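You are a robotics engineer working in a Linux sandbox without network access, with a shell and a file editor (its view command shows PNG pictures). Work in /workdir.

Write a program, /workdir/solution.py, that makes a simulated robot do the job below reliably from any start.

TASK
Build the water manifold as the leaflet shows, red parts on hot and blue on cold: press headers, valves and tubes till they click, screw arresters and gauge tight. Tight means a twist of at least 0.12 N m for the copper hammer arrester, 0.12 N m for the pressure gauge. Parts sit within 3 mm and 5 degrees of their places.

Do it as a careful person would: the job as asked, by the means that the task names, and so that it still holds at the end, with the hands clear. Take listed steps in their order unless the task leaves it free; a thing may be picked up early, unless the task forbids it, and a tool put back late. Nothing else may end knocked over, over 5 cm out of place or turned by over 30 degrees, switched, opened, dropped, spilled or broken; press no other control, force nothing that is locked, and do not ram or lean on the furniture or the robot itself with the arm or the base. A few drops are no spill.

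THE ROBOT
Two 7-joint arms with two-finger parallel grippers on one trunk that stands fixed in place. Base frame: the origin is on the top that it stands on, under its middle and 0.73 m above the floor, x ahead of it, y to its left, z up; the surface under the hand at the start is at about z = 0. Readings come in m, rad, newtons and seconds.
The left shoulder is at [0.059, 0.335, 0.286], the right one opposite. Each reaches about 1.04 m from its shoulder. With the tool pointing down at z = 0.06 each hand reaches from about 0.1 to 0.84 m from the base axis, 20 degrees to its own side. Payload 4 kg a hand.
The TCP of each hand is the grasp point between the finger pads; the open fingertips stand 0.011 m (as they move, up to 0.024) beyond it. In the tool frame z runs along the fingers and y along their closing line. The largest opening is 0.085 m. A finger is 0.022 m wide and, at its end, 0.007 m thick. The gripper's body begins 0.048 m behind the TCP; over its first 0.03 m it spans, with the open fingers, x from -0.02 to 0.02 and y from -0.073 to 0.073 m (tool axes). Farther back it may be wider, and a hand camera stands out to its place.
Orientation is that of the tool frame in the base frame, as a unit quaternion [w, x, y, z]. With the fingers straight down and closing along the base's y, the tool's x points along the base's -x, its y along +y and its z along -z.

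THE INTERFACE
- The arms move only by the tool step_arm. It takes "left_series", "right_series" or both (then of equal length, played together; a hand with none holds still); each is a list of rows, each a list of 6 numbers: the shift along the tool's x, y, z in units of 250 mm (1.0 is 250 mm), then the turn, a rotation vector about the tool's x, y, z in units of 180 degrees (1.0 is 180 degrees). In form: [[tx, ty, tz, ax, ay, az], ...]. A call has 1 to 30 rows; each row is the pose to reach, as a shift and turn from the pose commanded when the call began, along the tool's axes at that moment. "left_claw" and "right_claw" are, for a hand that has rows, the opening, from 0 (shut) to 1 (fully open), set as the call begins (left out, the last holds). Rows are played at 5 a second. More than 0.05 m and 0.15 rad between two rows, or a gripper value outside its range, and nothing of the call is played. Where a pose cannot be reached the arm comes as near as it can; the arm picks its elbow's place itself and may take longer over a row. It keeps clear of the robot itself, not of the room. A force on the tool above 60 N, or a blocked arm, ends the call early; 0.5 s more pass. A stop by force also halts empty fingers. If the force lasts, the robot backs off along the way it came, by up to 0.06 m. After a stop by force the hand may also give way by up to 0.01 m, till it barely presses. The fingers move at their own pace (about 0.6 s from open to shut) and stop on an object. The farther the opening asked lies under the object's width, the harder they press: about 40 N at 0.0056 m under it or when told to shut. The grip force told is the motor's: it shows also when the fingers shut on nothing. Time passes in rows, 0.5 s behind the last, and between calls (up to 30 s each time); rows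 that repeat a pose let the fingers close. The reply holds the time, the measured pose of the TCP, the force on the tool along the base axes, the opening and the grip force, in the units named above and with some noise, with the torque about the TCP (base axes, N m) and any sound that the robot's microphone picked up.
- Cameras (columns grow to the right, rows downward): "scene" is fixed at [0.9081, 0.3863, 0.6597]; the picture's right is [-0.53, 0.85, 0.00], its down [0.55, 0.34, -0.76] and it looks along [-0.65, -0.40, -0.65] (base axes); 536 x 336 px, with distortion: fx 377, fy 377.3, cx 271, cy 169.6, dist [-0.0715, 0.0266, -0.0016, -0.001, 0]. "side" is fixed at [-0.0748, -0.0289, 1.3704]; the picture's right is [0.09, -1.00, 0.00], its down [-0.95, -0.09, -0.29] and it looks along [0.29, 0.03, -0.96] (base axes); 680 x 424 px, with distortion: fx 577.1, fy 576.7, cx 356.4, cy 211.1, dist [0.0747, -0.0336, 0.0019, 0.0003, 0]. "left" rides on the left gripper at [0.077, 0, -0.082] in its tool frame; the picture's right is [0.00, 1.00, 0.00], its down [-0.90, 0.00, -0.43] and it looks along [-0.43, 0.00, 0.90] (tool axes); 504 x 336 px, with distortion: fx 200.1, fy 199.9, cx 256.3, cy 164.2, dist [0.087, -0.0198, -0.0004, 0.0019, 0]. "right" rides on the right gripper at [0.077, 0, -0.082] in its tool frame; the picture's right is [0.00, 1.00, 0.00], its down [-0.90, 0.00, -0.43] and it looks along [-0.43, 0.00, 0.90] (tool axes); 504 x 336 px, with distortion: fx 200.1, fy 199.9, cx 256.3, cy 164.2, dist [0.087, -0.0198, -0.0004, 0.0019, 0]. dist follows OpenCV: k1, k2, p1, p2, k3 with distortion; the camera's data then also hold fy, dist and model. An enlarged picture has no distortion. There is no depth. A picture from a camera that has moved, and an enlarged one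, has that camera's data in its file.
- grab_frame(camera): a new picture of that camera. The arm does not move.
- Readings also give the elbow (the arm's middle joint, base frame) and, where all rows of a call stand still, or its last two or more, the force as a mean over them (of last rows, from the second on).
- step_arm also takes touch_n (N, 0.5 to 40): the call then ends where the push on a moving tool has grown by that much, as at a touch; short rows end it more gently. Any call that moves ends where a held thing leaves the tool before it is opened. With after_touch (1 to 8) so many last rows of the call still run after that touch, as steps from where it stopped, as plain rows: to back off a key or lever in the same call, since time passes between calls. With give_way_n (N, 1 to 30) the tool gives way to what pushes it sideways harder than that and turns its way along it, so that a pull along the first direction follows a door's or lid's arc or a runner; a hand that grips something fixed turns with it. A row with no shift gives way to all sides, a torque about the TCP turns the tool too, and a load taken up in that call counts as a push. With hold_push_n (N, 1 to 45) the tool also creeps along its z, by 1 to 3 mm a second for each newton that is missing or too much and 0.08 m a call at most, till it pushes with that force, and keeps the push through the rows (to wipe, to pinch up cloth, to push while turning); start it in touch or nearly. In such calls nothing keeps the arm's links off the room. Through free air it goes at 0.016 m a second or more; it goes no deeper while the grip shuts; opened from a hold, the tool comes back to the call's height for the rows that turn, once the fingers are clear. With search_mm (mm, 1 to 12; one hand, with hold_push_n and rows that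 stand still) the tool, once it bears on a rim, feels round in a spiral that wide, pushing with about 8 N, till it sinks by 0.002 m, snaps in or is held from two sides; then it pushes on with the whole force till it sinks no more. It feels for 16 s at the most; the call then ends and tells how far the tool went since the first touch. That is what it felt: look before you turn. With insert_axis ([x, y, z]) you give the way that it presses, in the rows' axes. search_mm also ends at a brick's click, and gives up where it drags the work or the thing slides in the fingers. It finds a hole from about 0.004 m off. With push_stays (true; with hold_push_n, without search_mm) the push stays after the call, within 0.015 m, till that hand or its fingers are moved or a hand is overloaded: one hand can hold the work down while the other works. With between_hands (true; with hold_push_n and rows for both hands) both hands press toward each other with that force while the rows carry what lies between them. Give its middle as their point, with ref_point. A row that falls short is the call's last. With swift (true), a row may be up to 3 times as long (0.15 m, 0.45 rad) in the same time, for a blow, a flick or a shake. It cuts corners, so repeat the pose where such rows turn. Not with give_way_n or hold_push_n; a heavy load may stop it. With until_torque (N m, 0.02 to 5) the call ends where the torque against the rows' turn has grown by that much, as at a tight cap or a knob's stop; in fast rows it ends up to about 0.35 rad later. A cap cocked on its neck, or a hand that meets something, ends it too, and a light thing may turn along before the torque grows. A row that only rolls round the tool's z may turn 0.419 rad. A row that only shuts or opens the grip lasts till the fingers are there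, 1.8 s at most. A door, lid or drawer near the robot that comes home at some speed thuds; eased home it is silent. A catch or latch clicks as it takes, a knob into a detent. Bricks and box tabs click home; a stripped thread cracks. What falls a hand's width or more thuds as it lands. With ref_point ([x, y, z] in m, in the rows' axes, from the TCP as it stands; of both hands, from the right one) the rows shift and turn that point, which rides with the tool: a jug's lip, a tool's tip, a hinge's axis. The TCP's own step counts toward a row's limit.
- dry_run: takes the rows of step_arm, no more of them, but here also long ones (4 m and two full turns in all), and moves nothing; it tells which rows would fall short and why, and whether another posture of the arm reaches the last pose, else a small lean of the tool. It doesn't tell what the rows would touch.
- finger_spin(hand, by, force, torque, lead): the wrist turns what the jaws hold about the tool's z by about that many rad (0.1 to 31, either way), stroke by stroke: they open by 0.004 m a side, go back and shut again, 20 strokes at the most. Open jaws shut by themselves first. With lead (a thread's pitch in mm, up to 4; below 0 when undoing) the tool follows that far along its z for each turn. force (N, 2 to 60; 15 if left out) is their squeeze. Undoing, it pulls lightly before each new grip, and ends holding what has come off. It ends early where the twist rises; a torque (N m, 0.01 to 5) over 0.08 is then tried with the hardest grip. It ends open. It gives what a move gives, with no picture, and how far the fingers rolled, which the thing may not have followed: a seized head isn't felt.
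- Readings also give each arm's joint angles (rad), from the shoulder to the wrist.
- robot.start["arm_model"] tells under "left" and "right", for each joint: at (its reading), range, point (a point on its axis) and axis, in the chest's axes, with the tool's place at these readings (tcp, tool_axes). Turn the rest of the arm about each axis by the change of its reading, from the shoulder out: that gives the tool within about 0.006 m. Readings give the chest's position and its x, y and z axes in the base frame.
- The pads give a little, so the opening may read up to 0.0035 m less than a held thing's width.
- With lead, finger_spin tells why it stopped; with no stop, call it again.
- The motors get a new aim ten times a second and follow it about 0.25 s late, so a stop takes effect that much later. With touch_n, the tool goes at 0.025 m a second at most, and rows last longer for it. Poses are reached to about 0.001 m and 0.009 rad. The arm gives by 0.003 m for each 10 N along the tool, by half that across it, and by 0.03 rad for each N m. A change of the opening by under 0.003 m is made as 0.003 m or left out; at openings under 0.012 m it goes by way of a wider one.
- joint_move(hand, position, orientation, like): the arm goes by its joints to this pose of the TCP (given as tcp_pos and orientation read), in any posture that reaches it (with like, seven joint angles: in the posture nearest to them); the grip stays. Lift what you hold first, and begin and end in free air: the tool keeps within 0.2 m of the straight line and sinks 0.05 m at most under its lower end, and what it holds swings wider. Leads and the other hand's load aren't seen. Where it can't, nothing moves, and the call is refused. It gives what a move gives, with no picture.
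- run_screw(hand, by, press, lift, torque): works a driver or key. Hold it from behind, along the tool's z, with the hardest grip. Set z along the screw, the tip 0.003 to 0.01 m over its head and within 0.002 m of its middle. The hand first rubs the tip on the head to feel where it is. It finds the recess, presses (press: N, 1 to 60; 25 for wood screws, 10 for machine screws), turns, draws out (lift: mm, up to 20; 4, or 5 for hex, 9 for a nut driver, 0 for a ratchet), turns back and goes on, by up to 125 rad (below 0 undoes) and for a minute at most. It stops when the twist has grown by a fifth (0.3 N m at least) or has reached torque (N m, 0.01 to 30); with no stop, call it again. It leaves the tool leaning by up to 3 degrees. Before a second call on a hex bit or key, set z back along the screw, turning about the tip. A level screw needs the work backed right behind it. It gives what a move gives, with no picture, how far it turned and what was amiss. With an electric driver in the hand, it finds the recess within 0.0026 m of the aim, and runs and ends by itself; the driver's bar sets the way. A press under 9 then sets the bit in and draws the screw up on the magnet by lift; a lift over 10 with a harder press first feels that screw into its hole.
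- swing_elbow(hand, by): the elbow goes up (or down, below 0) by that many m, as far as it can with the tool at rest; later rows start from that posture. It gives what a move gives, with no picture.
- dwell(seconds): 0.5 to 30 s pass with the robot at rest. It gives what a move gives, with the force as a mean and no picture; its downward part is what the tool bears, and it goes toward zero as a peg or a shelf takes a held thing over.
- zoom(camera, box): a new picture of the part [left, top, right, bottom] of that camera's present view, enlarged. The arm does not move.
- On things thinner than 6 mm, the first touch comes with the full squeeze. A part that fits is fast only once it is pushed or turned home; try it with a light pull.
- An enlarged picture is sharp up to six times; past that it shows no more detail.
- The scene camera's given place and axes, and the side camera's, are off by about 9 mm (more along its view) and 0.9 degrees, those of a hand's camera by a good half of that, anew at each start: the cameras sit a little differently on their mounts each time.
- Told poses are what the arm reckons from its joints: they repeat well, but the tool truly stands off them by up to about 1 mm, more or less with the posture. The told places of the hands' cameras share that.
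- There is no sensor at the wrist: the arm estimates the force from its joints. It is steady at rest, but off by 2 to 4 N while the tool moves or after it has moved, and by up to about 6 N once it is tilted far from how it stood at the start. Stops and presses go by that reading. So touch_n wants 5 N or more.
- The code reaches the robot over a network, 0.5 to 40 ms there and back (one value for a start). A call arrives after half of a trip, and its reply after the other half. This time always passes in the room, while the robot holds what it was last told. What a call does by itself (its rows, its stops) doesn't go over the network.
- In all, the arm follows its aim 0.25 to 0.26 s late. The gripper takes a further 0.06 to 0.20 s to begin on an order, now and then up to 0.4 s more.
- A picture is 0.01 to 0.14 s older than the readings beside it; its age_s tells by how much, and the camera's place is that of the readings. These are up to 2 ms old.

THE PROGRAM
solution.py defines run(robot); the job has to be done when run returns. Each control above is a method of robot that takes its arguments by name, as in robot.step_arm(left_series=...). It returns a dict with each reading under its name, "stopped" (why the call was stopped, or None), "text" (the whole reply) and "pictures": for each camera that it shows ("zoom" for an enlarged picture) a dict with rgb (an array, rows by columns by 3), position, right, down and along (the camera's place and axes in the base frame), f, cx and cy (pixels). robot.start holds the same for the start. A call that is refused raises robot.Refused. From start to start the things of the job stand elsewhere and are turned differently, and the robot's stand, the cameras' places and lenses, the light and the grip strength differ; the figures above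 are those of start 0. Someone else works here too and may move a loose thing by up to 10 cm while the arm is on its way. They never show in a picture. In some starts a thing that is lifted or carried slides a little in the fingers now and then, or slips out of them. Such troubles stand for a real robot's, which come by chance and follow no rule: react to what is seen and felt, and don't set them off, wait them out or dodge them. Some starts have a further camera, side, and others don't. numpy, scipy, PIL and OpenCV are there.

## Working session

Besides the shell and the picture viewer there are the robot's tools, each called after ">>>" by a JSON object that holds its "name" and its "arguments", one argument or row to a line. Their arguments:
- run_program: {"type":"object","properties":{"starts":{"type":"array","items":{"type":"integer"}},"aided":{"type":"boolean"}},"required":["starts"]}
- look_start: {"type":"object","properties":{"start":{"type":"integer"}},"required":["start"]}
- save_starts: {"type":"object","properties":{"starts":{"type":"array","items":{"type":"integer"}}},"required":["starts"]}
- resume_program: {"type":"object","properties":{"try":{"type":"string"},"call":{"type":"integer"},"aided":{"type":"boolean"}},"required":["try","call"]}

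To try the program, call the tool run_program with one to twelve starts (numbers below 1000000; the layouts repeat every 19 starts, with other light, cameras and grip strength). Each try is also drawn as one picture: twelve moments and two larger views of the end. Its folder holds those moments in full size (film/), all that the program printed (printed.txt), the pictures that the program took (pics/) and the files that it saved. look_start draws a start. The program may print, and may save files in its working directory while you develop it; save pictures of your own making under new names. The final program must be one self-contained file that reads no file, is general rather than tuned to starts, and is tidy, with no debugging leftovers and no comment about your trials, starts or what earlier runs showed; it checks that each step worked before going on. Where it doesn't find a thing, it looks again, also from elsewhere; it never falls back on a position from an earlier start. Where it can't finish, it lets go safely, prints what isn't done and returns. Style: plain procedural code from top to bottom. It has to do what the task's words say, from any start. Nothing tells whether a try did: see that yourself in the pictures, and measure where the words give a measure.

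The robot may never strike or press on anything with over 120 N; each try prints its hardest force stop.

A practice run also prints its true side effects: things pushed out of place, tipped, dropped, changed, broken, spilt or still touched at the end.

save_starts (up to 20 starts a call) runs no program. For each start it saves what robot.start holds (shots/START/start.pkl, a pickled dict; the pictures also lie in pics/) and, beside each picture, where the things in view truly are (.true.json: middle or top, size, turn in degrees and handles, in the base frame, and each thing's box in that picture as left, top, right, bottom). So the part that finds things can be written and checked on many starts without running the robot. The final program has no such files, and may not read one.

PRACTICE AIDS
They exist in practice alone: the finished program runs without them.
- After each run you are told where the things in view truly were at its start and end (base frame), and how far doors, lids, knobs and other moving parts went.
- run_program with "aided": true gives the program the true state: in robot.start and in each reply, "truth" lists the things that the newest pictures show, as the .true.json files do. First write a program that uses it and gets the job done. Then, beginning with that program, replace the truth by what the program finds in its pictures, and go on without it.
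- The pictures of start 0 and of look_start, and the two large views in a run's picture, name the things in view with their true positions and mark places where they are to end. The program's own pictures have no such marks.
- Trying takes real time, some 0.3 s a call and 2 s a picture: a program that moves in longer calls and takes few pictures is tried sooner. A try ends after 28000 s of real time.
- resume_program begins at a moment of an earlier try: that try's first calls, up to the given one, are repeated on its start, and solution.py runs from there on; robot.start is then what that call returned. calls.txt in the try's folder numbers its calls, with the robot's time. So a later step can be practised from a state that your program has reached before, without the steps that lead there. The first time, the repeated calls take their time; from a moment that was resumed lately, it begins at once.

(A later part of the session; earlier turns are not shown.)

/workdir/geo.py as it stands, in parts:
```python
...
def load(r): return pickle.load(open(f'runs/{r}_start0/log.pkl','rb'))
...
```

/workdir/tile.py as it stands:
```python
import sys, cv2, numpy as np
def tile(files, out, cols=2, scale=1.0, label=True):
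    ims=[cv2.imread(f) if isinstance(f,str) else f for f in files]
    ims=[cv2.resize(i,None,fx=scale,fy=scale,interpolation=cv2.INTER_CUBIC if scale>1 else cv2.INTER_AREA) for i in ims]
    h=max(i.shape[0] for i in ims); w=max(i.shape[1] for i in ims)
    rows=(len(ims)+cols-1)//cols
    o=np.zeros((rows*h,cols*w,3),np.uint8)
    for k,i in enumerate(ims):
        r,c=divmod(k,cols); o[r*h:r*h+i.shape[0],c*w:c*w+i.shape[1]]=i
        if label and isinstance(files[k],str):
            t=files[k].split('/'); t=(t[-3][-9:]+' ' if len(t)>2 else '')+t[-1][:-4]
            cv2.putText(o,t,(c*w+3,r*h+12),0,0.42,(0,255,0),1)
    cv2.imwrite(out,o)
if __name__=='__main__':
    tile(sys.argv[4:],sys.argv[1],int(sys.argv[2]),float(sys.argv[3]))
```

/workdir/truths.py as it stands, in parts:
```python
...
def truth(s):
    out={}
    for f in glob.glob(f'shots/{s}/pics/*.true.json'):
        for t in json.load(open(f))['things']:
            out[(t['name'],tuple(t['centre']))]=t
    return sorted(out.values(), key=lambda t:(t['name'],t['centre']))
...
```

```bash
cd /workdir; cat geo.py; cat exp/e5.py; ls runs; cat runs/008_start38/printed.txt | cut -c1-220 | head -80
```

```text
from ba import *
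from tile import tile
MODE[0]=1
X=pickle.load(open('tmp/cal0.pkl','rb'))
def load(r): return pickle.load(open(f'runs/{r}_start0/log.pkl','rb'))
def ring(r,z,n=48,ph=0): a=np.arange(n)*2*np.pi/n+ph; return np.c_[r*np.cos(a),r*np.sin(a),np.full(n,z)]
def lathe(prof,n=48,ph=0): return np.vstack([ring(r,z,n,ph) for z,r in prof])
def box(x0,x1,y0,y1,z0,z1): return np.array([[x,y,z] for x in(x0,x1) for y in(y0,y1) for z in(z0,z1)],float)
def rbox(x0,x1,y0,y1,z0,z1,r):
    s=np.array([[np.cos(a)*np.cos(b),np.sin(a)*np.cos(b),np.sin(b)] for a in np.arange(16)*np.pi/8 for b in np.arange(-4,5)*np.pi/8])
    return (box(x0+r,x1-r,y0+r,y1-r,z0+r,z1-r)[:,None]+r*s).reshape(-1,3)
def place(S,p,rv): R=Rot.from_euler('ZYX',rv,degrees=True).as_matrix(); return [s@R.T+p for s in S]
def hulls(l,S,x):
    return [cv2.convexHull(proj(l,s/1000,x).astype(np.float32))[:,0] for s in S]
def sdist(h,P):
    e=np.roll(h,-1,0)-h; L=np.linalg.norm(e,axis=1); k=L>1e-2; n=np.c_[e[k,1],-e[k,0]]/L[k,None]; h=h[k]
    n*=np.sign(((h-h.mean(0))*n).sum(1))[:,None]
    return (P@n.T-(h*n).sum(1)).max(1)
def measure(l,S,x,rng,order=None):
    H=hulls(l,S,x); im=cv2.GaussianBlur(l['pic']['rgb'].astype(np.float32),(0,0),0.7); out=[]
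    from scipy.spatial import ConvexHull
    c,R=camof(l,x); c=c*1000; EQ=[ConvexHull(s).equations for s in S]
    def depth(i,uv):
        d=rays(l,uv)@R.T; num=-(EQ[i][:,:3]@c+EQ[i][:,3]); den=d@EQ[i][:,:3].T; t=num/den
        a=np.where(den<0,t,-1e9).max(1); b=np.where(den>0,t,1e9).min(1); return np.where(a<b,a,1e9)
    for i,h in enumerate(H):
        e=np.roll(h,-1,0)-h; L=np.linalg.norm(e,axis=1); cs=np.r_[0,np.cumsum(L)]; s=np.arange(0,cs[-1],3.0)
        k=np.searchsorted(cs,s,'right')-1; P=h[k]+e[k]*((s-cs[k])/L[k])[:,None]; n=np.c_[e[k,1],-e[k,0]]/L[k,None]; n*=np.sign(((P-h.mean(0))*n).sum(1))[:,None]
        ok=(P>8).all(1)&(P<[496,328]).all(1); P,n=P[ok],n[ok]
        if len(P)==0: continue
        Di=np.array([depth(j,P-1.5*n) for j in range(len(S))]); Do=np.array([depth(j,P+1.5*n) for j in range(len(S))])
        ok=(Di.argmin(0)==i)&(Di[i]<1e8)&(Do.min(0)>Di[i]-0.5); P,n=P[ok],n[ok]
        if len(P)==0: continue
        t=np.arange(-rng-1,rng+1.01,0.5); Q=(P[:,None]+n[:,None]*t[:,None]).astype(np.float32)
        v=cv2.remap(im,Q[...,0],Q[...,1],cv2.INTER_LINEAR); g=np.linalg.norm(v[:,4:]-v[:,:-4],axis=2); tt=t[2:-2]
        k=(g*np.exp(-0.5*(tt/rng)**2)).argmax(1); gm=g[np.arange(len(k)),k]; ok=(gm>14)&(k>0)&(k<len(tt)-1)
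        out.append((i,(P+n*tt[k][:,None])[ok]))
    return out
def fit(Ls,model,p0,fixed=(),rngs=(8,5,3,2),show='tmp/a.png',cols=4,scale=0.8,free=True,nshow=8):
    p=dict(p0); keys=[k for k in p if k not in fixed]; D=np.zeros((len(Ls),2))
    xs=lambda D:[X[l['hand']]+np.r_[0,0,0,d*0.001,0] for l,d in zip(Ls,D)]
    for rng in rngs:
        S=model(p); M=[measure(l,S,x,rng) for l,x in zip(Ls,xs(D))]
        v0=np.array([p0[k] for k in keys],float)
        def res(v):
            S=model({**p,**dict(zip(keys,v))}); o=[]; D=v[len(keys):].reshape(-1,2)
            for l,x,m in zip(Ls,xs(D),M):
                H=hulls(l,S,x); o+=[sdist(H[i].astype(float),P) for i,P in m if len(P)]
            return np.concatenate(o+[0.05*(v[:len(keys)]-v0),D.ravel()*(0.7 if free else 50)])
        v=np.r_[[p[k] for k in keys],D.ravel()]
        for it in range(4):
            r=res(v); J=np.array([(res(v+0.05*e)-r)/0.05 for e in np.eye(len(v))]).T
            w=1/(1+(r/(0.25*rng))**2); w[-len(v):]=1
            v=v-np.linalg.solve(J.T@(J*w[:,None]),J.T@(w*r))
        p.update(zip(keys,v)); D=v[len(keys):].reshape(-1,2)
    print('med',np.median(abs(r)).round(2),len(r),{k:round(float(v),2) for k,v in p.items()},'D',D.std().round(2))
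    S=model(p); ims=[]
    for l,x in list(zip(Ls,xs(D)))[:nshow]:
        im=np.ascontiguousarray(l['pic']['rgb'][:,:,::-1])
        for h in hulls(l,S,x): cv2.polylines(im,[(h*16).astype(np.int32)],True,(0,255,0),1,cv2.LINE_AA,4)
        ims.append(im)
    tile(ims,show,cols,scale); return p
def run(robot):
    begin(robot); t0=time.time()
    def T(s): print('REAL',s,round(time.time()-t0,1),'sim',S.r['clock'])
    goto('left',[0.45,0.45,0.3],Rz(1.0)@DOWN); T('jm')
    h='right'
    for name,c,yaw,x in(('cold',[0.464,-0.006],-91,0.328),('hot',[0.4026,0.028],-85,0.242)):
        R=Rz(rad(yaw+180))@DOWN; z=0.014+tip(0.03)
        goto(h,c+[0.15],R); grip(h,0.04)
        mv(h,c+[z],R); grip(h,0); mv(h,c+[0.14],R)
        R=Rz(rad(90))@DOWN
        mv(h,[x,0.027,0.14],R); mv(h,[x,0.027,z+0.037],R)
        mv(h,[x,0.027,z+0.012],R,st=0.004,touch_n=6,tag='touch')
        for f in (20,30,38,45):
            if 'heard' in short(step(h,[[0]*6]*6,hold_push_n=f),h,'push%d'%f): break
        grip(h,0.04); mv(h,[x,0.027,0.15],R); tru(name); T(name)
    goto('right',[0.45,-0.45,0.3],Rz(0.5)@DOWN)
    # valve: across the handle, 45 degrees
    h='left'; c=np.array([0.3395,0.2567,0.0127]); a=rad(-19.3)
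    R=Rz(a+np.pi)@Ry(-rad(35))@DOWN; c=c+0.006*np.array([-np.sin(a),np.cos(a),0]); p=c-R[:,2]*(tip(0.038)-0.006)
    goto(h,p-R[:,2]*0.06+[0,0,0.08],R); grip(h,0.05); mv(h,p+[0,0,0.05],R); zoom_at(h,c,0.04); mv(h,p,R,st=0.005,touch_n=10); grip(h,0); tru('red handled',c)
    mv(h,p+[0,0,0.12],R); zoom_at(h,c+[0,0,0.12],0.04); tru('red handled',c+[0,0,0.12]); T('pick')
    R2=Rz(rad(135))@Ry(rad(55))@DOWN; c=np.array([0.41,0.0,0.03]); p=c-R2[:,2]*(tip(0.038)-0.006)
    goto(h,p+[0,0,0.12],R2); mv(h,p+[0,0,0.02],R2); tru('red handled',c); mv(h,p-[0,0,0.005],R2,st=0.004,touch_n=6); tru('red handled',c); grip(h,0.055); zoom_at(h,c,0.04)
    mv(h,p-R2[:,2]*0.03+[0,0,0.1],R2); t=tru('red handled',c)[0]; T('stand')
    c=np.array(t['centre']); R=Rz(rad(t['yaw']+90+180*(np.sin(rad(t['yaw']))>0)))@DOWN; z=0.035+tip(0.038); print('yaw',t['yaw'])
    goto(h,[c[0],c[1],0.16],R); mv(h,[c[0],c[1],z],R,st=0.005,touch_n=10); grip(h,0); mv(h,[c[0],c[1],0.16],R); zoom_at(h,[c[0],c[1],0.14],0.04); tru('red handled',[c[0],c[1],0.14])
    R=Rz(rad(180-t['yaw']))@R; q=[0.242-0.0062,0.027+0.0825]
    goto(h,q+[0.16],R); mv(h,q+[z+0.075],R); zoom_at(h,q+[0.09],0.045); tru('red handled',q+[0.1])
    mv(h,q+[z+0.045],R,st=0.004,touch_n=6,tag='touch'); tru('red handled',q+[0.1])
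    for f in (10,20,30,38,45):
        if 'heard' in short(step(h,[[0]*6]*6,hold_push_n=f),h,'push%d'%f): break
    tru('red handled',q+[0.1]); short(step(h,[[0,0,0.0005,0,0,0]]*2),h); grip(h,0.05); mv(h,q+[0.18],R); tru('red handled',q+[0.1]); T('valve')
    # tube
    R=Rz(rad(180))@DOWN; c=[0.36,0.342]; z=0.076+tip(0.016)
    goto(h,c+[0.2],R); grip(h,0.03); mv(h,c+[z],R); grip(h,0); mv(h,c+[0.25],R,st=0.01); zoom_at(h,c+[0.21],0.04); tru('red tube',c+[0.2])
    q=[0.242,0.027+0.0825]; goto(h,q+[0.25],R); mv(h,q+[z+0.115],R); zoom_at(h,q+[0.13],0.045)
    mv(h,q+[z+0.07],R,st=0.004,touch_n=6,tag='touch'); tru('red tube',q+[0.15])
    for f in (10,20,30,38,45):
        if 'heard' in short(step(h,[[0]*6]*6,hold_push_n=f),h,'push%d'%f): break
    grip(h,0.03); mv(h,q+[0.25],R); tru('red tube',q+[0.15]); zoom_at(h,q+[0.13],0.06); T('tube')
    for h in('left','right'): print(h,fk(h,np.zeros(7)))
    dump()
002_start0
003_start0
004_start0
005_start0
007_start0
008_start0
008_start19
008_start38
REAL jm 1.5 sim 2.1
grip t 18.5 [464.   -6.1 149.9] F [0.0, 0.7, 0.3] M [-0.13, -0.07, 0.23] w 0.0395 0.1  
mv t 20.0 [469.4  -4.3  52.2] F [1.6, -2.3, 24.6] M [-0.22, 0.41, 0.32] w 0.0448 7.6  
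grip t 21.3 [463.9  -6.3  37.6] F [-0.9, 0.6, -0.7] M [-0.1, -0.31, 0.17] w 0.0276 29.2 stopped in row 1 (right hand): the held thing left the tool; the comma 
mv t 22.9 [464.1  -5.8 140.5] F [-0.3, 0.5, -1.8] M [-0.01, -0.1, 0.15] w 0.0276 28.8  
mv t 24.6 [327.5  26.4 139.7] F [0.7, 0.4, -1.6] M [-0.02, -0.07, 0.08] w 0.0276 28.7  
mv t 25.9 [328.   27.6  74.3] F [1.0, 1.1, -0.9] M [-0.08, 0.07, 0.02] w 0.0276 29.2  
touch t 28.1 [328.3  26.6  49.6] F [0.1, 0.9, 0.2] M [-0.1, -0.08, 0.13] w 0.0276 28.6  
push20 t 29.8 [328.3  26.3  38.7] F [-3.2, -3.9, 20.4] M [-0.13, 0.16, 0.28] w 0.0276 29.0  
push30 t 31.5 [328.4  26.3  38.7] F [-4.6, -5.9, 29.0] M [-0.19, 0.27, 0.28] w 0.0276 28.8  
push38 t 33.2 [328.4  26.3  38.6] F [-6.0, -8.5, 39.3] M [-0.26, 0.46, 0.29] w 0.0276 28.9  
push45 t 35.0 [328.5  26.3  38.6] F [-6.8, -9.6, 43.7] M [-0.29, 0.51, 0.3] w 0.0276 28.7  
grip t 37.0 [328.3  26.3  38.7] F [-0.2, -0.9, 0.3] M [0.19, -0.07, 0.09] w 0.0399 0.1  
mv t 38.5 [326.1  27.5 129.5] F [0.1, 0.7, -1.6] M [-0.05, -0.12, 0.06] w 0.0399 0.0  
   TRUTH cold water header [0.494, -0.028, 0.026] -94.0 0 [0.0, 0.051]
REAL cold 31.5 sim 38.5
grip t 41.3 [402.7  28.  150. ] F [-1.2, -1.3, -0.9] M [0.18, -0.33, 0.06] w 0.0399 0.1  
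mv t 42.8 [402.1  27.9  37.8] F [-0.3, 0.9, 0.2] M [-0.1, -0.07, 0.14] w 0.0399 0.0  
grip t 44.5 [402.8  27.2  37.9] F [-0.7, 0.3, -0.4] M [0.14, -0.16, 0.09] w 0.0301 42.3  
mv t 46.0 [402.6  28.3 140. ] F [-0.6, -0.4, -4.1] M [0.11, -0.14, 0.03] w 0.0301 41.7  
mv t 48.0 [241.5  26.1 139.9] F [0.6, 0.2, -3.1] M [-0.12, 0.06, 0.14] w 0.0301 41.7  
mv t 49.3 [241.9  26.9  73.7] F [-1.1, 1.1, -0.3] M [-0.16, -0.25, 0.12] w 0.0301 41.7  
touch t 50.7 [242.   26.9  65.9] F [1.2, -1.2, -2.1] M [0.2, 0.09, 0.12] w 0.0301 41.6 stopped in row 4 (right hand): the force on the tool changed by as muc 
push20 t 52.4 [242.2  26.5  62.4] F [-2.6, -7.6, 16.5] M [0.23, -0.08, 0.2] w 0.0301 42.1  
push30 t 54.2 [242.2  26.5  62.2] F [-3.7, -9.3, 27.0] M [-0.09, 0.07, 0.28] w 0.0301 42.0  
push38 t 55.9 [242.2  26.5  62.1] F [-4.8, -11.5, 38.6] M [-0.49, 0.19, 0.13] w 0.0301 41.7  
push45 t 57.6 [242.2  26.4  62.1] F [-5.5, -13.1, 44.3] M [-0.37, 0.09, 0.17] w 0.0301 41.7  
grip t 60.7 [242.1  26.4  62. ] F [-0.4, 0.1, -0.1] M [0.06, -0.16, 0.01] w 0.0403 0.0  
mv t 62.0 [241.7  29.  131.2] F [0.3, 0.5, -1.6] M [-0.14, 0.0, 0.11] w 0.0403 0.1  
   TRUTH hot water header [0.242, 0.027, 0.045] -90.0 0 [0.019, 0.07]
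REAL hot 54.8 sim 62.0
grip t 75.9 [382.8 247.9 155.6] F [-1.3, 1.8, -0.7] M [-0.05, -0.21, 0.26] w 0.0504 0.1  
mv t 77.2 [351.  258.6  76.8] F [-2.6, 1.3, 0.1] M [-0.04, -0.53, 0.24] w 0.0504 0.2  
mv t 80.2 [350.7 259.1  26.1] F [-0.9, 2.1, 0.0] M [-0.08, -0.21, 0.34] w 0.0504 0.0  
grip t 81.9 [350.8 259.1  26.3] F [-1.0, 1.9, 0.0] M [-0.1, -0.23, 0.33] w 0.0381 41.2  
   TRUTH red handled valve [0.341, 0.262, 0.011] 71.0 90 [-0.007, 0.028]
mv t 83.7 [350.2 257.8 147.4] F [-1.7, 1.1, -2.7] M [-0.03, -0.14, 0.25] w 0.0381 41.8  
   TRUTH red handled valve [0.34, 0.261, 0.132] 70.0 90 [0.114, 0.149]
REAL pick 72.7 sim 83.7
no ik [0.4002 0.0098 0.1597]
mv t 87.0 [391.3  55.6  75.8] F [1.0, -2.6, 0.4] M [0.41, 0.31, -0.04] w 0.0381 41.4  ['left hand out of reach, approached as far as the arm can: row 10 (row 10: joint 4 at its end (1 is at the shoulder); short by 0.004 
   TRUTH red handled valve [0.399, 0.047, 0.061] 122.0 17 [0.027, 0.096]
mv t 88.9 [394.6  45.5  67.6] F [1.1, -1.8, 0.2] M [0.31, 0.35, -0.13] w 0.0381 42.1  ['left hand out of reach, approached as far as the arm can: row 4 (row 4: joint 4 at its end (1 is at the shoulder); short by 0.003 m 
   TRUTH red handled valve [0.403, 0.036, 0.054] 122.0 14 [0.02, 0.088]
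grip t 90.5 [394.5  45.5  67.6] F [1.1, -1.8, 0.9] M [0.28, 0.32, -0.13] w 0.0549 0.0  
mv t 91.2 [395.9  43.4  71.5] F [0.5, -1.7, 1.1] M [0.29, 0.27, -0.22] w 0.0549 0.1  ['left hand out of reach, approached as far as the arm can: row 1 (row 1: joint 4 at its end (1 is at the shoulder); short by 0.019 m a
   TRUTH red handled valve [0.396, 0.039, 0.03] 120.0 0 [0.0, 0.06]
REAL stand 81.7 sim 91.2
yaw 120.0
mv t 103.8 [395.2  39.4  56.9] F [-0.6, 0.3, 0.6] M [-0.05, -0.11, 0.03] w 0.0553 0.0  
grip t 105.6 [395.6  39.3  57.2] F [0.1, 0.7, 1.5] M [-0.02, -0.06, -0.04] w 0.0109 41.9  
mv t 107.1 [395.7  39.3 160.9] F [0.8, -0.4, -0.2] M [0.09, 0.11, -0.16] w 0.0109 42.3  
   TRUTH red handled valve [0.383, 0.032, 0.134] 120.0 1 [0.104, 0.165]
mv t 112.5 [236.  109.1 132.6] F [0.1, -0.6, -0.2] M [0.01, 0.02, 0.03] w 0.0109 41.2  
   TRUTH red handled valve [0.236, 0.094, 0.106] -180.0 2 [0.075, 0.136]
touch t 114.4 [235.7 109.4 115. ] F [-0.2, 0.7, 0.1] M [-0.11, -0.06, 0.01] w 0.0109 41.8 stopped in row 7 (left hand): the force on the tool changed by as much 
   TRUTH red handled valve [0.236, 0.094, 0.088] 180.0 1 [0.058, 0.118]
push10 t 116.2 [235.7 109.4 114.6] F [-1.6, 1.9, 10.0] M [0.01, -0.04, 0.01] w 0.0109 42.3  
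push20 t 117.9 [235.8 109.7 114.1] F [-2.8, 3.1, 18.9] M [0.06, -0.06, -0.01] w 0.0109 41.7  
push30 t 119.7 [235.8 109.6 114. ] F [-4.1, 4.6, 29.5] M [0.1, -0.03, 0.0] w 0.0109 41.8  
push38 t 121.4 [235.8 109.3 113.6] F [-5.0, 5.5, 37.5] M [0.18, -0.02, 0.01] w 0.0109 41.7  
push45 t 123.1 [235.8 108.2 110.9] F [-6.5, 3.6, 42.1] M [0.11, 0.01, 0.04] w 0.0109 41.9  
   TRUTH red handled valve [0.236, 0.093, 0.086] 180.0 5 [0.055, 0.118]
 t 124.1 [235.9 108.1 110.6] F [-6.3, 3.5, 41.7] M [0.09, 0.03, 0.04] w 0.0109 41.4  
grip t 127.2 [236.  108.  111.6] F [-1.0, -0.2, -1.0] M [0.05, -0.21, 0.03] w 0.05 0.0  
mv t 128.5 [235.5 110.6 163.4] F [0.3, -0.9, -0.2] M [0.18, 0.07, -0.02] w 0.05 0.0  
   TRUTH red handled valve [0.179, 0.056, 0.011] -3.0 90 [-0.007, 0.028]
REAL valve 124.3 sim 128.5
grip t 133.0 [359.8 342.  200.2] F [-1.4, -0.3, 0.6] M [0.13, -0.24, -0.01] w 0.0301 0.1  
mv t 134.5 [359.3 342.1 100.4] F [-0.5, 0.8, 0.5] M [-0.07, -0.09, -0.03] w 0.0301 0.0  
grip t 136.2 [359.3 342.2 100.5] F [-0.7, 1.0, 0.7] M [-0.08, -0.13, -0.03] w 0.0157 40.9  
mv t 139.9 [360.7 342.5 250.1] F [-0.6, 0.3, -0.7] M [0.03, -0.11, -0.08] w 0.0157 42.0  
   TRUTH red tube [0.361, 0.342, 0.201] -90.0 1 [0.156, 0.246]
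mv t 144.7 [242.1 109.6 216. ] F [-0.1, 0.2, 0.0] M [0.08, -0.06, 0.1] w 0.0157 42.3  
touch t 147.9 [241.9 109.  170.4] F [0.1, 0.6, -0.7] M [0.0, -0.08, 0.04] w 0.0157 41.6  
   TRUTH red tube [0.242, 0.109, 0.121] -90.0 0 [0.076, 0.166]
push10 t 149.6 [242.4 108.7 164. ] F [-1.4, 1.3, 11.6] M [0.27, 0.03, 0.03] w 0.0157 41.2  
push20 t 151.3 [242.7 108.4 163.6] F [-1.0, 3.0, 18.6] M [0.12, 0.04, 0.01] w 0.0157 41.5  
push30 t 153.1 [243.9 107.5 163.5] F [-1.9, 4.2, 30.4] M [0.18, 0.04, 0.02] w 0.0157 42.2  
push38 t 154.8 [244.6 107.2 158.9] F [-1.8, 2.7, 35.1] M [0.33, -0.09, 0.04] w 0.0157 41.9  
```

View /workdir/start0/pics/000_scene.png

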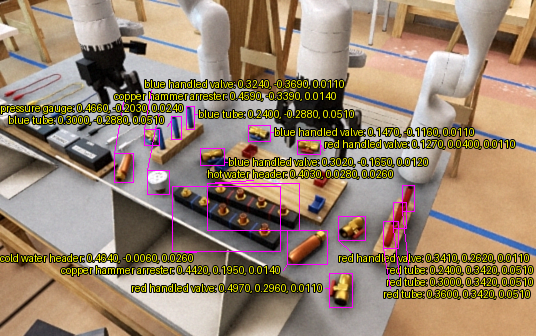

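View /workdir/start0/pics/000_side.png

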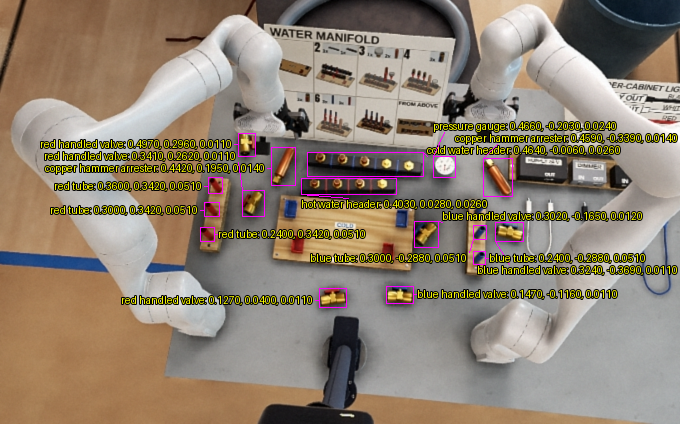

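```bash
cd /workdir; cat truths.py tile.py; python - <<'E'
import pickle
s=pickle.load(open('shots/0/start.pkl','rb'))
print([k for k in s])
print({k:(v if k!='rgb' else v.shape) for k,v in s['pictures']['left'].items()})
print(s['arm_model']['left']['range'])
import json
t=json.load(open('shots/0/pics/000_side.true.json'))
print(t if not isinstance(t,dict) else list(t)); 
E
ls shots/0 shots/0/pics; grep -h "push\|touch" runs/008_start19/printed.txt runs/008_start0/printed.txt | cut -c1-170 | head -24
```

```text
import json, glob, numpy as np
def truth(s):
    out={}
    for f in glob.glob(f'shots/{s}/pics/*.true.json'):
        for t in json.load(open(f))['things']:
            out[(t['name'],tuple(t['centre']))]=t
    return sorted(out.values(), key=lambda t:(t['name'],t['centre']))
if __name__=='__main__':
  ab={'hot water header':'H','cold water header':'C','copper hammer arrester':'A','pressure gauge':'G','blue handled valve':'bv','red handled valve':'rv','red tube':'rt','blue tube':'bt'}
  for s in range(19):
    T=truth(s)
    print(s,len(T),' '.join('%s(%d,%d%s|%d%s)'%(ab.get(t['name'],t['name']),t['centre'][0]*1000,t['centre'][1]*1000,(',%d'%(t['centre'][2]*1000)) if 'valve' in t['name'] else '',t['yaw'],'' if t['tilt'] in (0,90) else ' T%d'%t['tilt']) for t in T))
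import sys, cv2, numpy as np
def tile(files, out, cols=2, scale=1.0, label=True):
    ims=[cv2.imread(f) if isinstance(f,str) else f for f in files]
    ims=[cv2.resize(i,None,fx=scale,fy=scale,interpolation=cv2.INTER_CUBIC if scale>1 else cv2.INTER_AREA) for i in ims]
    h=max(i.shape[0] for i in ims); w=max(i.shape[1] for i in ims)
    rows=(len(ims)+cols-1)//cols
    o=np.zeros((rows*h,cols*w,3),np.uint8)
    for k,i in enumerate(ims):
        r,c=divmod(k,cols); o[r*h:r*h+i.shape[0],c*w:c*w+i.shape[1]]=i
        if label and isinstance(files[k],str):
            t=files[k].split('/'); t=(t[-3][-9:]+' ' if len(t)>2 else '')+t[-1][:-4]
            cv2.putText(o,t,(c*w+3,r*h+12),0,0.42,(0,255,0),1)
    cv2.imwrite(out,o)
if __name__=='__main__':
    tile(sys.argv[4:],sys.argv[1],int(sys.argv[2]),float(sys.argv[3]))
['stopped', 'text', 'clock', 'left_tcp_pos', 'left_orientation', 'left_contact_force', 'left_moment', 'left_gripper_width', 'left_finger_force', 'left_joint angles', 'left_elbow', 'right_tcp_pos', 'right_orientation', 'right_contact_force', 'right_moment', 'right_gripper_width', 'right_finger_force', 'right_joint angles', 'right_elbow', 'chest position', 'chest axes', 'pictures', 'arm_model']
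{'position': array([0.346 , 0.1802, 0.3423]), 'right': array([-3.e-04,  1.e+00, -1.e-04]), 'down': array([9.028e-01, 4.000e-04, 4.301e-01]), 'along': array([ 0.4301, -0.    , -0.9028]), 'f': 200.1, 'cx': 256.3, 'cy': 164.2, 'fy': 199.9, 'dist': array([ 0.087 , -0.0198, -0.0004,  0.0019,  0.    ]), 'model': 'radial', 'age_s': 0.082, 'rgb': (336, 504, 3)}
[[-3.05433, 3.05433], [-2.19911, 2.19911], [-3.05433, 3.05433], [0.03491, 2.53073], [-3.05433, 3.05433], [-2.04204, 2.04204], [-3.05433, 3.05433]]
['time_s', 'things']
shots/0:
pics
start.pkl

shots/0/pics:
000_left.json
000_left.png
000_left.true.json
000_right.json
000_right.png
000_right.true.json
000_scene.json
000_scene.png
000_scene.true.json
000_side.json
000_side.png
000_side.true.json
touch t 27.6 [328.   26.9  57.7] F [0.4, -0.6, -1.0] M [-0.24, -0.02, 0.13] w 0.0299 40.4 stopped in row 7 (right hand): the force on the tool changed by as muc 
push20 t 29.3 [328.5  27.   57.4] F [-2.1, -5.0, 19.5] M [-0.33, 0.31, 0.28] w 0.0299 40.5  
push30 t 31.0 [327.9  26.6  56.5] F [-3.3, -8.8, 28.4] M [-0.3, 0.44, 0.16] w 0.0299 40.7  ['heard: snap']
touch t 47.5 [242.   26.6  56.8] F [1.7, -1.1, 0.4] M [-0.11, 0.35, 0.25] w 0.0299 40.3 stopped in row 7 (right hand): the force on the tool changed by as muc 
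push20 t 49.2 [242.1  26.1  55.8] F [-0.8, -5.6, 18.7] M [-0.4, 0.23, 0.38] w 0.0299 40.0  ['heard: snap']
touch t 103.4 [236.2 109.3 102.3] F [-1.1, 0.8, 2.1] M [-0.17, -0.25, 0.12] w 0.0364 12.1  
push10 t 105.1 [236.2 108.7  93.2] F [-0.3, -0.1, 1.0] M [-0.01, -0.1, 0.08] w 0.0364 11.8  
push20 t 106.8 [240.7 108.8  80.3] F [6.9, 2.8, 13.9] M [0.1, -0.27, 0.04] w 0.0381 7.1  
push30 t 108.5 [236.3 108.7  60.2] F [-3.6, -0.6, 11.7] M [-0.03, -0.2, 0.21] w 0.0632 0.0  
push38 t 110.2 [232.1 108.9  47.3] F [-12.7, -1.3, 22.2] M [0.09, -0.6, 0.12] w 0.0736 2.2  
push45 t 111.9 [232.  108.8  46.8] F [-17.2, 1.7, 46.7] M [0.11, -0.9, 0.19] w 0.0721 5.9  
touch t 139.6 [241.7 109.1 171. ] F [0.2, 1.1, 1.0] M [-0.19, 0.02, 0.13] w 0.0156 40.8  
push10 t 141.3 [241.8 108.7 164. ] F [-1.4, 1.8, 9.8] M [0.0, -0.04, 0.17] w 0.0156 41.2  
push20 t 143.0 [241.8 108.5 164. ] F [-2.2, 2.7, 20.0] M [0.06, -0.01, 0.16] w 0.0156 40.6  
push30 t 144.7 [242.1 108.  163.7] F [-2.9, 3.8, 29.9] M [0.12, 0.06, 0.15] w 0.0156 40.6  
push38 t 146.4 [243.2 107.7 160.1] F [-2.4, 2.9, 35.2] M [0.15, 0.06, 0.1] w 0.0156 40.8  
push45 t 148.1 [243.1 107.2 150.7] F [-2.6, 3.1, 39.2] M [0.1, 0.16, 0.06] w 0.0156 40.5  
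touch t 27.8 [328.4  27.3  63.8] F [-1.5, 2.5, -2.7] M [-0.35, -0.12, -0.23] w 0.0301 40.0 stopped in row 5 (right hand): the force on the tool changed by as muc 
push20 t 29.5 [327.8  26.8  56.6] F [-6.5, -4.1, 17.1] M [0.06, -0.13, 0.07] w 0.0301 40.5  
push30 t 31.2 [327.8  26.9  56.4] F [-6.9, -7.6, 27.1] M [0.08, 0.36, -0.11] w 0.0301 40.0  
push38 t 33.0 [327.5  26.5  55.4] F [-9.1, -10.3, 36.3] M [0.07, 0.4, -0.24] w 0.0301 39.5  ['heard: snap']
touch t 49.1 [241.9  26.5  56.8] F [-3.1, -0.6, 1.3] M [-0.07, 0.18, -0.06] w 0.0301 39.3 stopped in row 7 (right hand): the force on the tool changed by as muc 
push20 t 50.9 [241.4  26.2  55.9] F [-4.0, -4.2, 17.1] M [-0.13, 0.4, -0.03] w 0.0301 39.7  ['heard: snap']
touch t 105.8 [235.5 109.5 103.1] F [0.5, -0.4, 0.7] M [0.08, 0.0, 0.24] w 0.0374 12.8  
```

```bash
mkdir -p /workdir/old && cd /workdir && mv src/x*.py old/ && cat > src/a_base.py <<'E'
import cv2
import numpy as np
from scipy.spatial.transform import Rotation

MM = 0.001
DEG = np.pi / 180
X, Y, Z = np.eye(3)
HANDS = ("left", "right")
state = {}


def shift(x=0.0, y=0.0, z=0.0):
    pose = np.eye(4)
    pose[:3, 3] = x, y, z
    return pose


def turn(vector):
    pose = np.eye(4)
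    pose[:3, :3] = cv2.Rodrigues(np.asarray(vector, float))[0]
    return pose


def apply(pose, points):
    return points @ np.swapaxes(pose[..., :3, :3], -1, -2) + pose[..., None, :3, 3]


def rotvec(pose):
    return Rotation.from_matrix(pose[:3, :3]).as_rotvec()


def spins(axis, angles):
    """Rotation matrices about one coordinate axis (0, 1 or 2) for an array of angles."""
    i, j = (axis + 1) % 3, (axis + 2) % 3
    result = np.zeros(np.shape(angles) + (3, 3))
    result[..., axis, axis] = 1
    result[..., i, i] = result[..., j, j] = np.cos(angles)
    result[..., j, i] = np.sin(angles)
    result[..., i, j] = -np.sin(angles)
    return result


inv = np.linalg.inv
norm = np.linalg.norm
DOWN = turn(Y * np.pi)
E
cat > src/b_kin.py <<'E'


# ---------------------------------------------------------------- the arms

UPPER_ARM, FOREARM, HAND = 0.4208, 0.3143, 0.3095
SHOULDER = {"left": np.array([0.06, 0.33, 0.286]), "right": np.array([0.06, -0.33, 0.286])}
JOINT_SIGNS = {"left": np.array([-1, 1, 1, 1, 1, 1, 1]), "right": np.array([1, 1, -1, 1, -1, 1, -1])}
JOINT_LOW = np.array([-3.054, -2.199, -3.054, 0.035, -3.054, -2.042, -3.054])
JOINT_HIGH = np.array([3.054, 2.199, 3.054, 2.531, 3.054, 2.042, 3.054])
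FLANGE = np.diag([-1.0, -1.0, 1.0])


def forward(hand, joints):
    """Tool pose, elbow and wrist for an array of joint angles."""
    a = np.moveaxis(joints * JOINT_SIGNS[hand], -1, 0)
    axes = spins(2, a[0]) @ spins(1, a[1])
    elbow = SHOULDER[hand] + UPPER_ARM * axes[..., 2]
    axes = axes @ spins(2, a[2]) @ spins(1, a[3])
    wrist = elbow + FOREARM * axes[..., 2]
    axes = axes @ spins(2, a[4]) @ spins(1, a[5]) @ spins(2, a[6]) @ FLANGE
    pose = np.zeros(axes.shape[:-2] + (4, 4))
    pose[..., :3, :3], pose[..., :3, 3], pose[..., 3, 3] = axes, wrist + HAND * axes[..., 2], 1
    return pose, elbow, wrist


def postures(hand, poses):
    """Joint angles for each tool pose, over elbow places and both wrist bends, and how awkward each is."""
    poses = poses.reshape(-1, 1, 4, 4)
    swivel = np.repeat(np.linspace(-1.5, 1.5, 13), 2)[:, None]
    bend = np.tile([1, -1], 13)
    line = poses[..., :3, 3] - HAND * poses[..., :3, 2] - SHOULDER[hand]
    span = norm(line, axis=-1, keepdims=True)
    line = line / span
    up = Z - 0.2 * X - line * (line @ (Z - 0.2 * X))[..., None]
    up /= norm(up, axis=-1, keepdims=True)
    along = np.clip((UPPER_ARM ** 2 - FOREARM ** 2 + span ** 2) / (2 * span), -UPPER_ARM, UPPER_ARM)
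    elbow = along * line + np.sqrt(UPPER_ARM ** 2 - along ** 2) * (np.cos(swivel) * up + np.sin(swivel) * np.cross(line, up))
    ahead = np.where((elbow * line)[..., :2].sum(-1) > 0, 1, -1)
    a1 = np.arctan2(ahead * elbow[..., 1], ahead * elbow[..., 0])
    a2 = ahead * np.arccos(np.clip(elbow[..., 2] / UPPER_ARM, -1, 1))
    axes = spins(2, a1) @ spins(1, a2)
    forearm = np.einsum("...ji,...j->...i", axes, span * line - elbow)
    a3 = np.arctan2(forearm[..., 1], forearm[..., 0])
    a4 = np.arctan2(norm(forearm[..., :2], axis=-1), forearm[..., 2])
    rest = np.swapaxes(axes @ spins(2, a3) @ spins(1, a4), -1, -2) @ poses[..., :3, :3] @ FLANGE
    a5 = np.arctan2(bend * rest[..., 1, 2], bend * rest[..., 0, 2])
    a6 = bend * np.arccos(np.clip(rest[..., 2, 2], -1, 1))
    a7 = np.arctan2(bend * rest[..., 2, 1], -bend * rest[..., 2, 0])
    joints = np.stack([a1, a2, a3, a4, a5, a6, a7], -1) * JOINT_SIGNS[hand]
    room = np.minimum(joints - JOINT_LOW, JOINT_HIGH - joints) / [0.3, 0.2, 0.3, 0.12, 0.3, 0.2, 0.25]
    cost = 0.4 * swivel[:, 0] ** 2 + 0.15 * (a3 ** 2 + a5 ** 2) + 0.05 * a1 ** 2 + 0.4 * (bend < 0)
    cost = cost + 4 * (np.maximum(1 - room, 0) ** 2).sum(-1) + 30 * np.maximum(span[..., 0] - 0.69, 0)
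    cost = cost + 10 * np.maximum(-0.15 - elbow[..., 0], 0) + 10 * np.maximum(0.1 - elbow[..., 2], 0)
    return joints, np.where((room.min(-1) > 0.15) & (span[..., 0] < 0.727), cost, np.inf)
E
cat > src/dev0.py <<'E'


import pickle, time
np.set_printoptions(precision=1,suppress=True,linewidth=200)
def note(r):
    state['r'].update({k:v for k,v in r.items() if k!='pictures'}); state['r']['heard']=r.get('heard'); return r
def begin(robot):
    state['robot']=robot; state['r']={}; note(robot.start); state['log']=[]
def tool(h):
    q=state['r'][h+'_orientation']; T=shift(*state['r'][h+'_tcp_pos']); T[:3,:3]=Rotation.from_quat(np.roll(q,-1)).as_matrix(); return T
def show(h,tag,r=None,T=None):
    r=r or state['r']; e=''
    if T is not None: e='err %s %s'%((tool(h)-T)[:3,3]*1000,rotvec(tool(h)@inv(T))/DEG)
    print(tag,'t',r['clock'],np.array(r[h+'_tcp_pos'])*1000,e,'F',r[h+'_contact_force'],'w %.1f'%(r[h+'_gripper_width']*1000),r[h+'_finger_force'],(r['stopped'] or '')[:60],r.get('heard') or '')
    return r
def step(h,rows,claw=None,**kw):
    a={h+'_series':[list(map(float,x)) for x in rows]}
    if claw is not None: a[h+'_claw']=float(claw)
    return note(state['robot'].step_arm(**a,**kw))
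def rel(h,D,st=0.03,hold=0,**kw):
    d=D[:3,3]; w=rotvec(D); n=int(max(1,np.ceil(norm(d)/st),np.ceil(norm(w)/0.13)))
    rows=[np.r_[d*k/n/0.25,w*k/n/np.pi] for k in range(1,n+1)]
    return step(h,rows+[rows[-1]]*hold,**kw)
def mv(h,T,tag='mv',**kw):
    r=rel(h,inv(tool(h))@T,**kw)
    if tag: show(h,tag,r,T)
    return r
def up(h,d,**kw): return rel(h,shift(*(tool(h)[:3,:3].T@(Z*d))),**kw)
def grip(h,w,tag=None):
    r=step(h,[[0]*6],w/0.085)
    if tag: show(h,tag,r)
def goto(h,T,tag=None):
    q,c=postures(h,T); q,c=q[0],c[0]+0.3*abs(q[0]-state['r'][h+'_joint angles']).max(1)
    assert np.isfinite(c.min()),'no ik'
    q=q[c.argmin()]; q0=np.array(state['r'][h+'_joint angles']); t0=state['r']['clock']
    r=note(state['robot'].joint_move(hand=h,position=list(map(float,T[:3,3])),orientation=list(map(float,np.roll(Rotation.from_matrix(T[:3,:3]).as_quat(),1))),like=list(map(float,q))))
    q1=np.array(r[h+'_joint angles'])
    print('goto dq %.2f dt %.1f like-off %.2f'%(abs(q1-q0).max(),r['clock']-t0,abs(q1-q).max()),(tool(h)-T)[:3,3]*1000,r['stopped'] or '')
def best(h,Ts):
    return Ts[int(np.argmin(postures(h,np.array(Ts))[1].min(1)))]
def tip(w): return (-32.4+np.sqrt(57.15**2-(w*500-4.7)**2))/1000
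def tru(name,near=None,quiet=False):
    T=[t for c in ('side' if 'side' in state['robot'].start['pictures'] else 'scene',) for t in state['robot'].grab_frame(camera=c).get('truth',[]) if name in t['name']]
    if near is not None: T=sorted(T,key=lambda t:norm(np.array(t['centre'])-near))[:1]
    if not quiet:
        for t in T: print('   TRUTH',t['name'],t['centre'],t['yaw'],t['tilt'],t['foot_top_z'])
    return T[0] if T else None
def mount(h):
    p=state['robot'].start['pictures'][h]; s=state['robot'].start
    T=shift(*s[h+'_tcp_pos']); T[:3,:3]=Rotation.from_quat(np.roll(s[h+'_orientation'],-1)).as_matrix()
    C=shift(*p['position']); C[:3,:3]=np.c_[p['right'],p['down'],p['along']]
    return inv(T)@C
def keep(pic,h,tag,box=None):
    state['log'].append(dict(pic=pic,hand=h,tool=tool(h),mount=mount(h),tag=tag,box=box,w=state['r'][h+'_gripper_width']))
def zoom_at(h,P,half,tag=''):
    v=apply(inv(tool(h)@mount(h)),np.array([P]))[0]
    x,y=v[:2]/v[2]; r2=x*x+y*y; k=1+0.087*r2-0.0198*r2*r2
    u=256.3+200.1*x*k; w=164.2+199.9*y*k; hh=half/v[2]*200
    box=[int(round(u-1.5*hh)),int(round(w-hh)),int(round(u+1.5*hh)),int(round(w+hh))]
    box=[max(box[0],0),max(box[1],0),min(box[2],504),min(box[3],336)]
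    keep(state['robot'].zoom(camera=h,box=box)['pictures']['zoom'],h,tag,box)
def dump(): pickle.dump(state['log'],open('log.pkl','wb'))
def top(x,y,z,yaw): return shift(x,y,z)@turn(Z*yaw*DEG)@DOWN
def ramp(h,fs,tag,**kw):
    for f in fs:
        r=show(h,tag+str(f),step(h,[[0]*6]*5,hold_push_n=f,**kw))
        if r.get('heard'): return True
E
cat > exp/e6.py <<'E'
def header(h,name,x):
    t=tru(name,quiet=True); z=0.014+tip(0.03)
    for k in range(2):
        c=t['centre']; T=best(h,[top(c[0],c[1],0.11,t['yaw']+a) for a in(0,180)])
        goto(h,T) if k==0 else mv(h,T,None); t=tru(name,quiet=True)
    grip(h,0.04); mv(h,shift(z=z-0.11)@T,None); grip(h,0,'grip'); up(h,0.1)
    T=best(h,[top(x,0.027,0.14,a) for a in(90,-90)]); goto(h,T)
    mv(h,shift(z=z+0.04-0.14)@T); show(h,'still',step(h,[[0]*6]*3),shift(z=z+0.04-0.14)@T); mv(h,shift(z=z+0.04-0.14)@T,'again'); tru(name)
    up(h,-0.028,st=0.004,touch_n=8); show(h,'touch')
    ok=ramp(h,(15,25,35,45),'push')
    if not ok:
        for k in range(3):
            if show(h,'more',up(h,-0.0012,hold=2)).get('heard'): break
    grip(h,0.04); up(h,0.11); tru(name)
def stand(h,name,near,w,back,zg,spot):
    t=tru(name,near); a=t['yaw']*DEG; c=np.array(t['centre'])
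    if 'valve' in name: a-=np.pi/2; c[2]=0.0127
    else: c[2]=0.0134
    lean=35*DEG
    T=best(h,[shift(*c)@turn(Z*(a+k))@turn(Y*-lean)@DOWN@shift(z=-(tip(w)-0.005)) for k in ((0,np.pi) if 'valve' in name else (back,))])
    goto(h,shift(z=0.12)@T); grip(h,w+0.014); mv(h,shift(z=0.04)@T,None); mv(h,T,st=0.005,touch_n=10); grip(h,0,'grip'); up(h,0.1)
    T=best(h,[shift(*spot,zg)@turn(Z*k*DEG)@turn(Y*(np.pi/2-lean))@DOWN@shift(z=-(tip(w)-0.005)) for k in(-90,-70,-110,90,70,110)])
    goto(h,shift(z=0.12)@T); mv(h,shift(z=0.015)@T,None); tru(name,[*spot,0.05]); zoom_at(h,[*spot,zg+0.015],0.06)
    up(h,-0.02,st=0.004,touch_n=6); show(h,'down'); grip(h,w+0.02); rel(h,shift(z=-0.04)); up(h,0.1)
    return tru(name,[*spot,0.05])
def tap(h,x,y,z,tag):
    grip(h,0); T=tool(h); T[:3,3]=x,y,z+tip(0)+0.012; mv(h,T,None); mv(h,T,None); up(h,-0.025,st=0.004,touch_n=6); show(h,'tap')
    ramp(h,(10,15,20,25,30,35,40,45),tag); up(h,0.06)
def run(robot):
    begin(robot)
    goto('left',top(0.3,0.6,0.38,240))
    header('right','cold',0.328); header('right','hot',0.242)
    goto('right',top(0.3,-0.6,0.38,120))
    h='left'
    for k,(near,y,off) in enumerate((([0.341,0.262,0],0.1095,0),([0.497,0.296,0],0.0545,0.002))):
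        if k==1: near=[0.127,0.04,0]
        t=stand(h,'red handled',near,0.038,0,0.03,[0.44,0.02]); c=t['centre']; z=0.030+tip(0.038)
        T=best(h,[top(c[0],c[1],0.13,t['yaw']+a) for a in(90,-90)]); goto(h,T); grip(h,0.05); mv(h,shift(z=z-0.13)@T,None); zoom_at(h,[c[0],c[1],0.03],0.04); grip(h,0,'grip'); up(h,0.12)
        T=shift(0.242-0.0062,y+off,0.17)@turn(Z*(180-t['yaw'])*DEG)@shift(*-T[:3,3])@T; goto(h,T)
        T=shift(z=z+0.076-0.17)@T; mv(h,T,None); mv(h,T); zoom_at(h,[0.242,y,0.09],0.045); tru('red handled',[0.242,y,0.1])
        up(h,-0.03,st=0.004,touch_n=6); show(h,'touch'); tru('red handled',[0.242,y,0.1])
        ok=ramp(h,(10,15,20,25,30),'push'); tru('red handled',[0.242,y,0.1]); zoom_at(h,[0.242,y,0.07],0.045)
        if ok and k==0:
            up(h,0.006); r=rel(h,turn(Z*0.06),hold=3); print('twist',r[h+'_moment']); tru('red handled',[0.242,y,0.1]); rel(h,turn(Z*-0.06),hold=2)
        grip(h,0.05); up(h,0.08); t=tru('red handled',[0.242,y,0.1])
        if not ok: tap(h,0.242,y,t['foot_top_z'][1],'tip'); tru('red handled',[0.242,y,0.1])
        zoom_at(h,[0.242,y,0.07],0.045); up(h,0.08)
    for x,y,off in((0.36,0.1095,0),(0.30,0.0545,0.002)):
        z=0.071+tip(0.016); T=top(x,0.342,0.22,180)
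        goto(h,T); grip(h,0.03); mv(h,shift(z=z-0.22)@T,None); grip(h,0,'grip'); up(h,0.04,st=0.01); up(h,0.12)
        T=top(0.242+off,y,0.27,180); goto(h,T); T=shift(z=z+0.115-0.27)@T; mv(h,T,None); mv(h,T); zoom_at(h,[0.242,y,0.13],0.045); tru('red tube',[0.242,y,0.15])
        up(h,-0.04,st=0.004,touch_n=6); show(h,'touch'); tru('red tube',[0.242,y,0.15])
        ok=ramp(h,(10,15,20,25,30),'push'); grip(h,0.03); up(h,0.06); t=tru('red tube',[0.242,y,0.15])
        if not ok: tap(h,0.242,y,t['foot_top_z'][1],'tip'); tru('red tube',[0.242,y,0.15])
        zoom_at(h,[0.242,y,0.13],0.06); up(h,0.06)
    dump()
E
cat src/a_base.py src/b_kin.py src/dev0.py exp/e6.py > solution.py
python - <<'E'
exec(open('/workdir/solution.py').read())
q=np.array([-0.159, 0.33, -0.724, 1.71, 0.232, 1.19, 2.517]); T,e,w=forward('left',q); print(T[:3,3]*1000,e*1000,T[:3,:3])
for h in HANDS:
  T=top(0.4,0.1,0.1,170)@turn(Y*0.5); Q,c=postures(h,T); print(abs(forward(h,Q[0])[0]-T).max(), c.round(1), Q[0][c[0].argmin()])
E
python - <<'E'
import sys; sys.path.insert(0,'/workdir')
import os; os.chdir('/workdir')
from truths import truth
print(truth(0)[0]); print([t for t in truth(0) if 'arrester' in t['name']])
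E
```

```text
[430.9 180.4 257.8] [194.6 351.6 684.1] [[-1.  0. -0.]
 [ 0.  1. -0.]
 [ 0. -0. -1.]]
1.0824674490095276e-15 [[1.7 2.  1.4 1.7 1.1 1.4 0.8 1.1 0.6 0.9 0.5 0.7 0.7 0.7 0.9 0.8 0.9 1.1 1.1 1.3 1.3 1.6 1.6 1.9 2.4 2.7]] [ 0.6  0.4 -0.2  2.4  1.8  0.4 -2.3]
3.885780586188048e-16 [[2.5 3.2 1.4 2.2 1.  2.  0.7 1.9 0.4 2.1 0.2 inf 0.1 1.6 0.2 1.3 0.3 1.2 0.6 1.3 0.9 1.4 1.2 1.7 1.7 2. ]] [ 1.3  0.7  0.3  1.7  0.5  0.7 -1.7]
{'name': 'blue handled valve', 'centre': [0.147, -0.116, 0.011], 'size': [0.026, 0.038, 0.06], 'yaw': 0.0, 'tilt': 90, 'foot_top_z': [-0.007, 0.028]}
[{'name': 'copper hammer arrester', 'centre': [0.442, 0.195, 0.014], 'size': [0.027, 0.027, 0.1], 'yaw': 163.0, 'tilt': 90, 'foot_top_z': [0.0, 0.027], 'box': [250, 104, 282, 163]}, {'name': 'copper hammer arrester', 'centre': [0.459, -0.339, 0.014], 'size': [0.027, 0.027, 0.1], 'yaw': 33.0, 'tilt': 90, 'foot_top_z': [0.0, 0.027]}]
```

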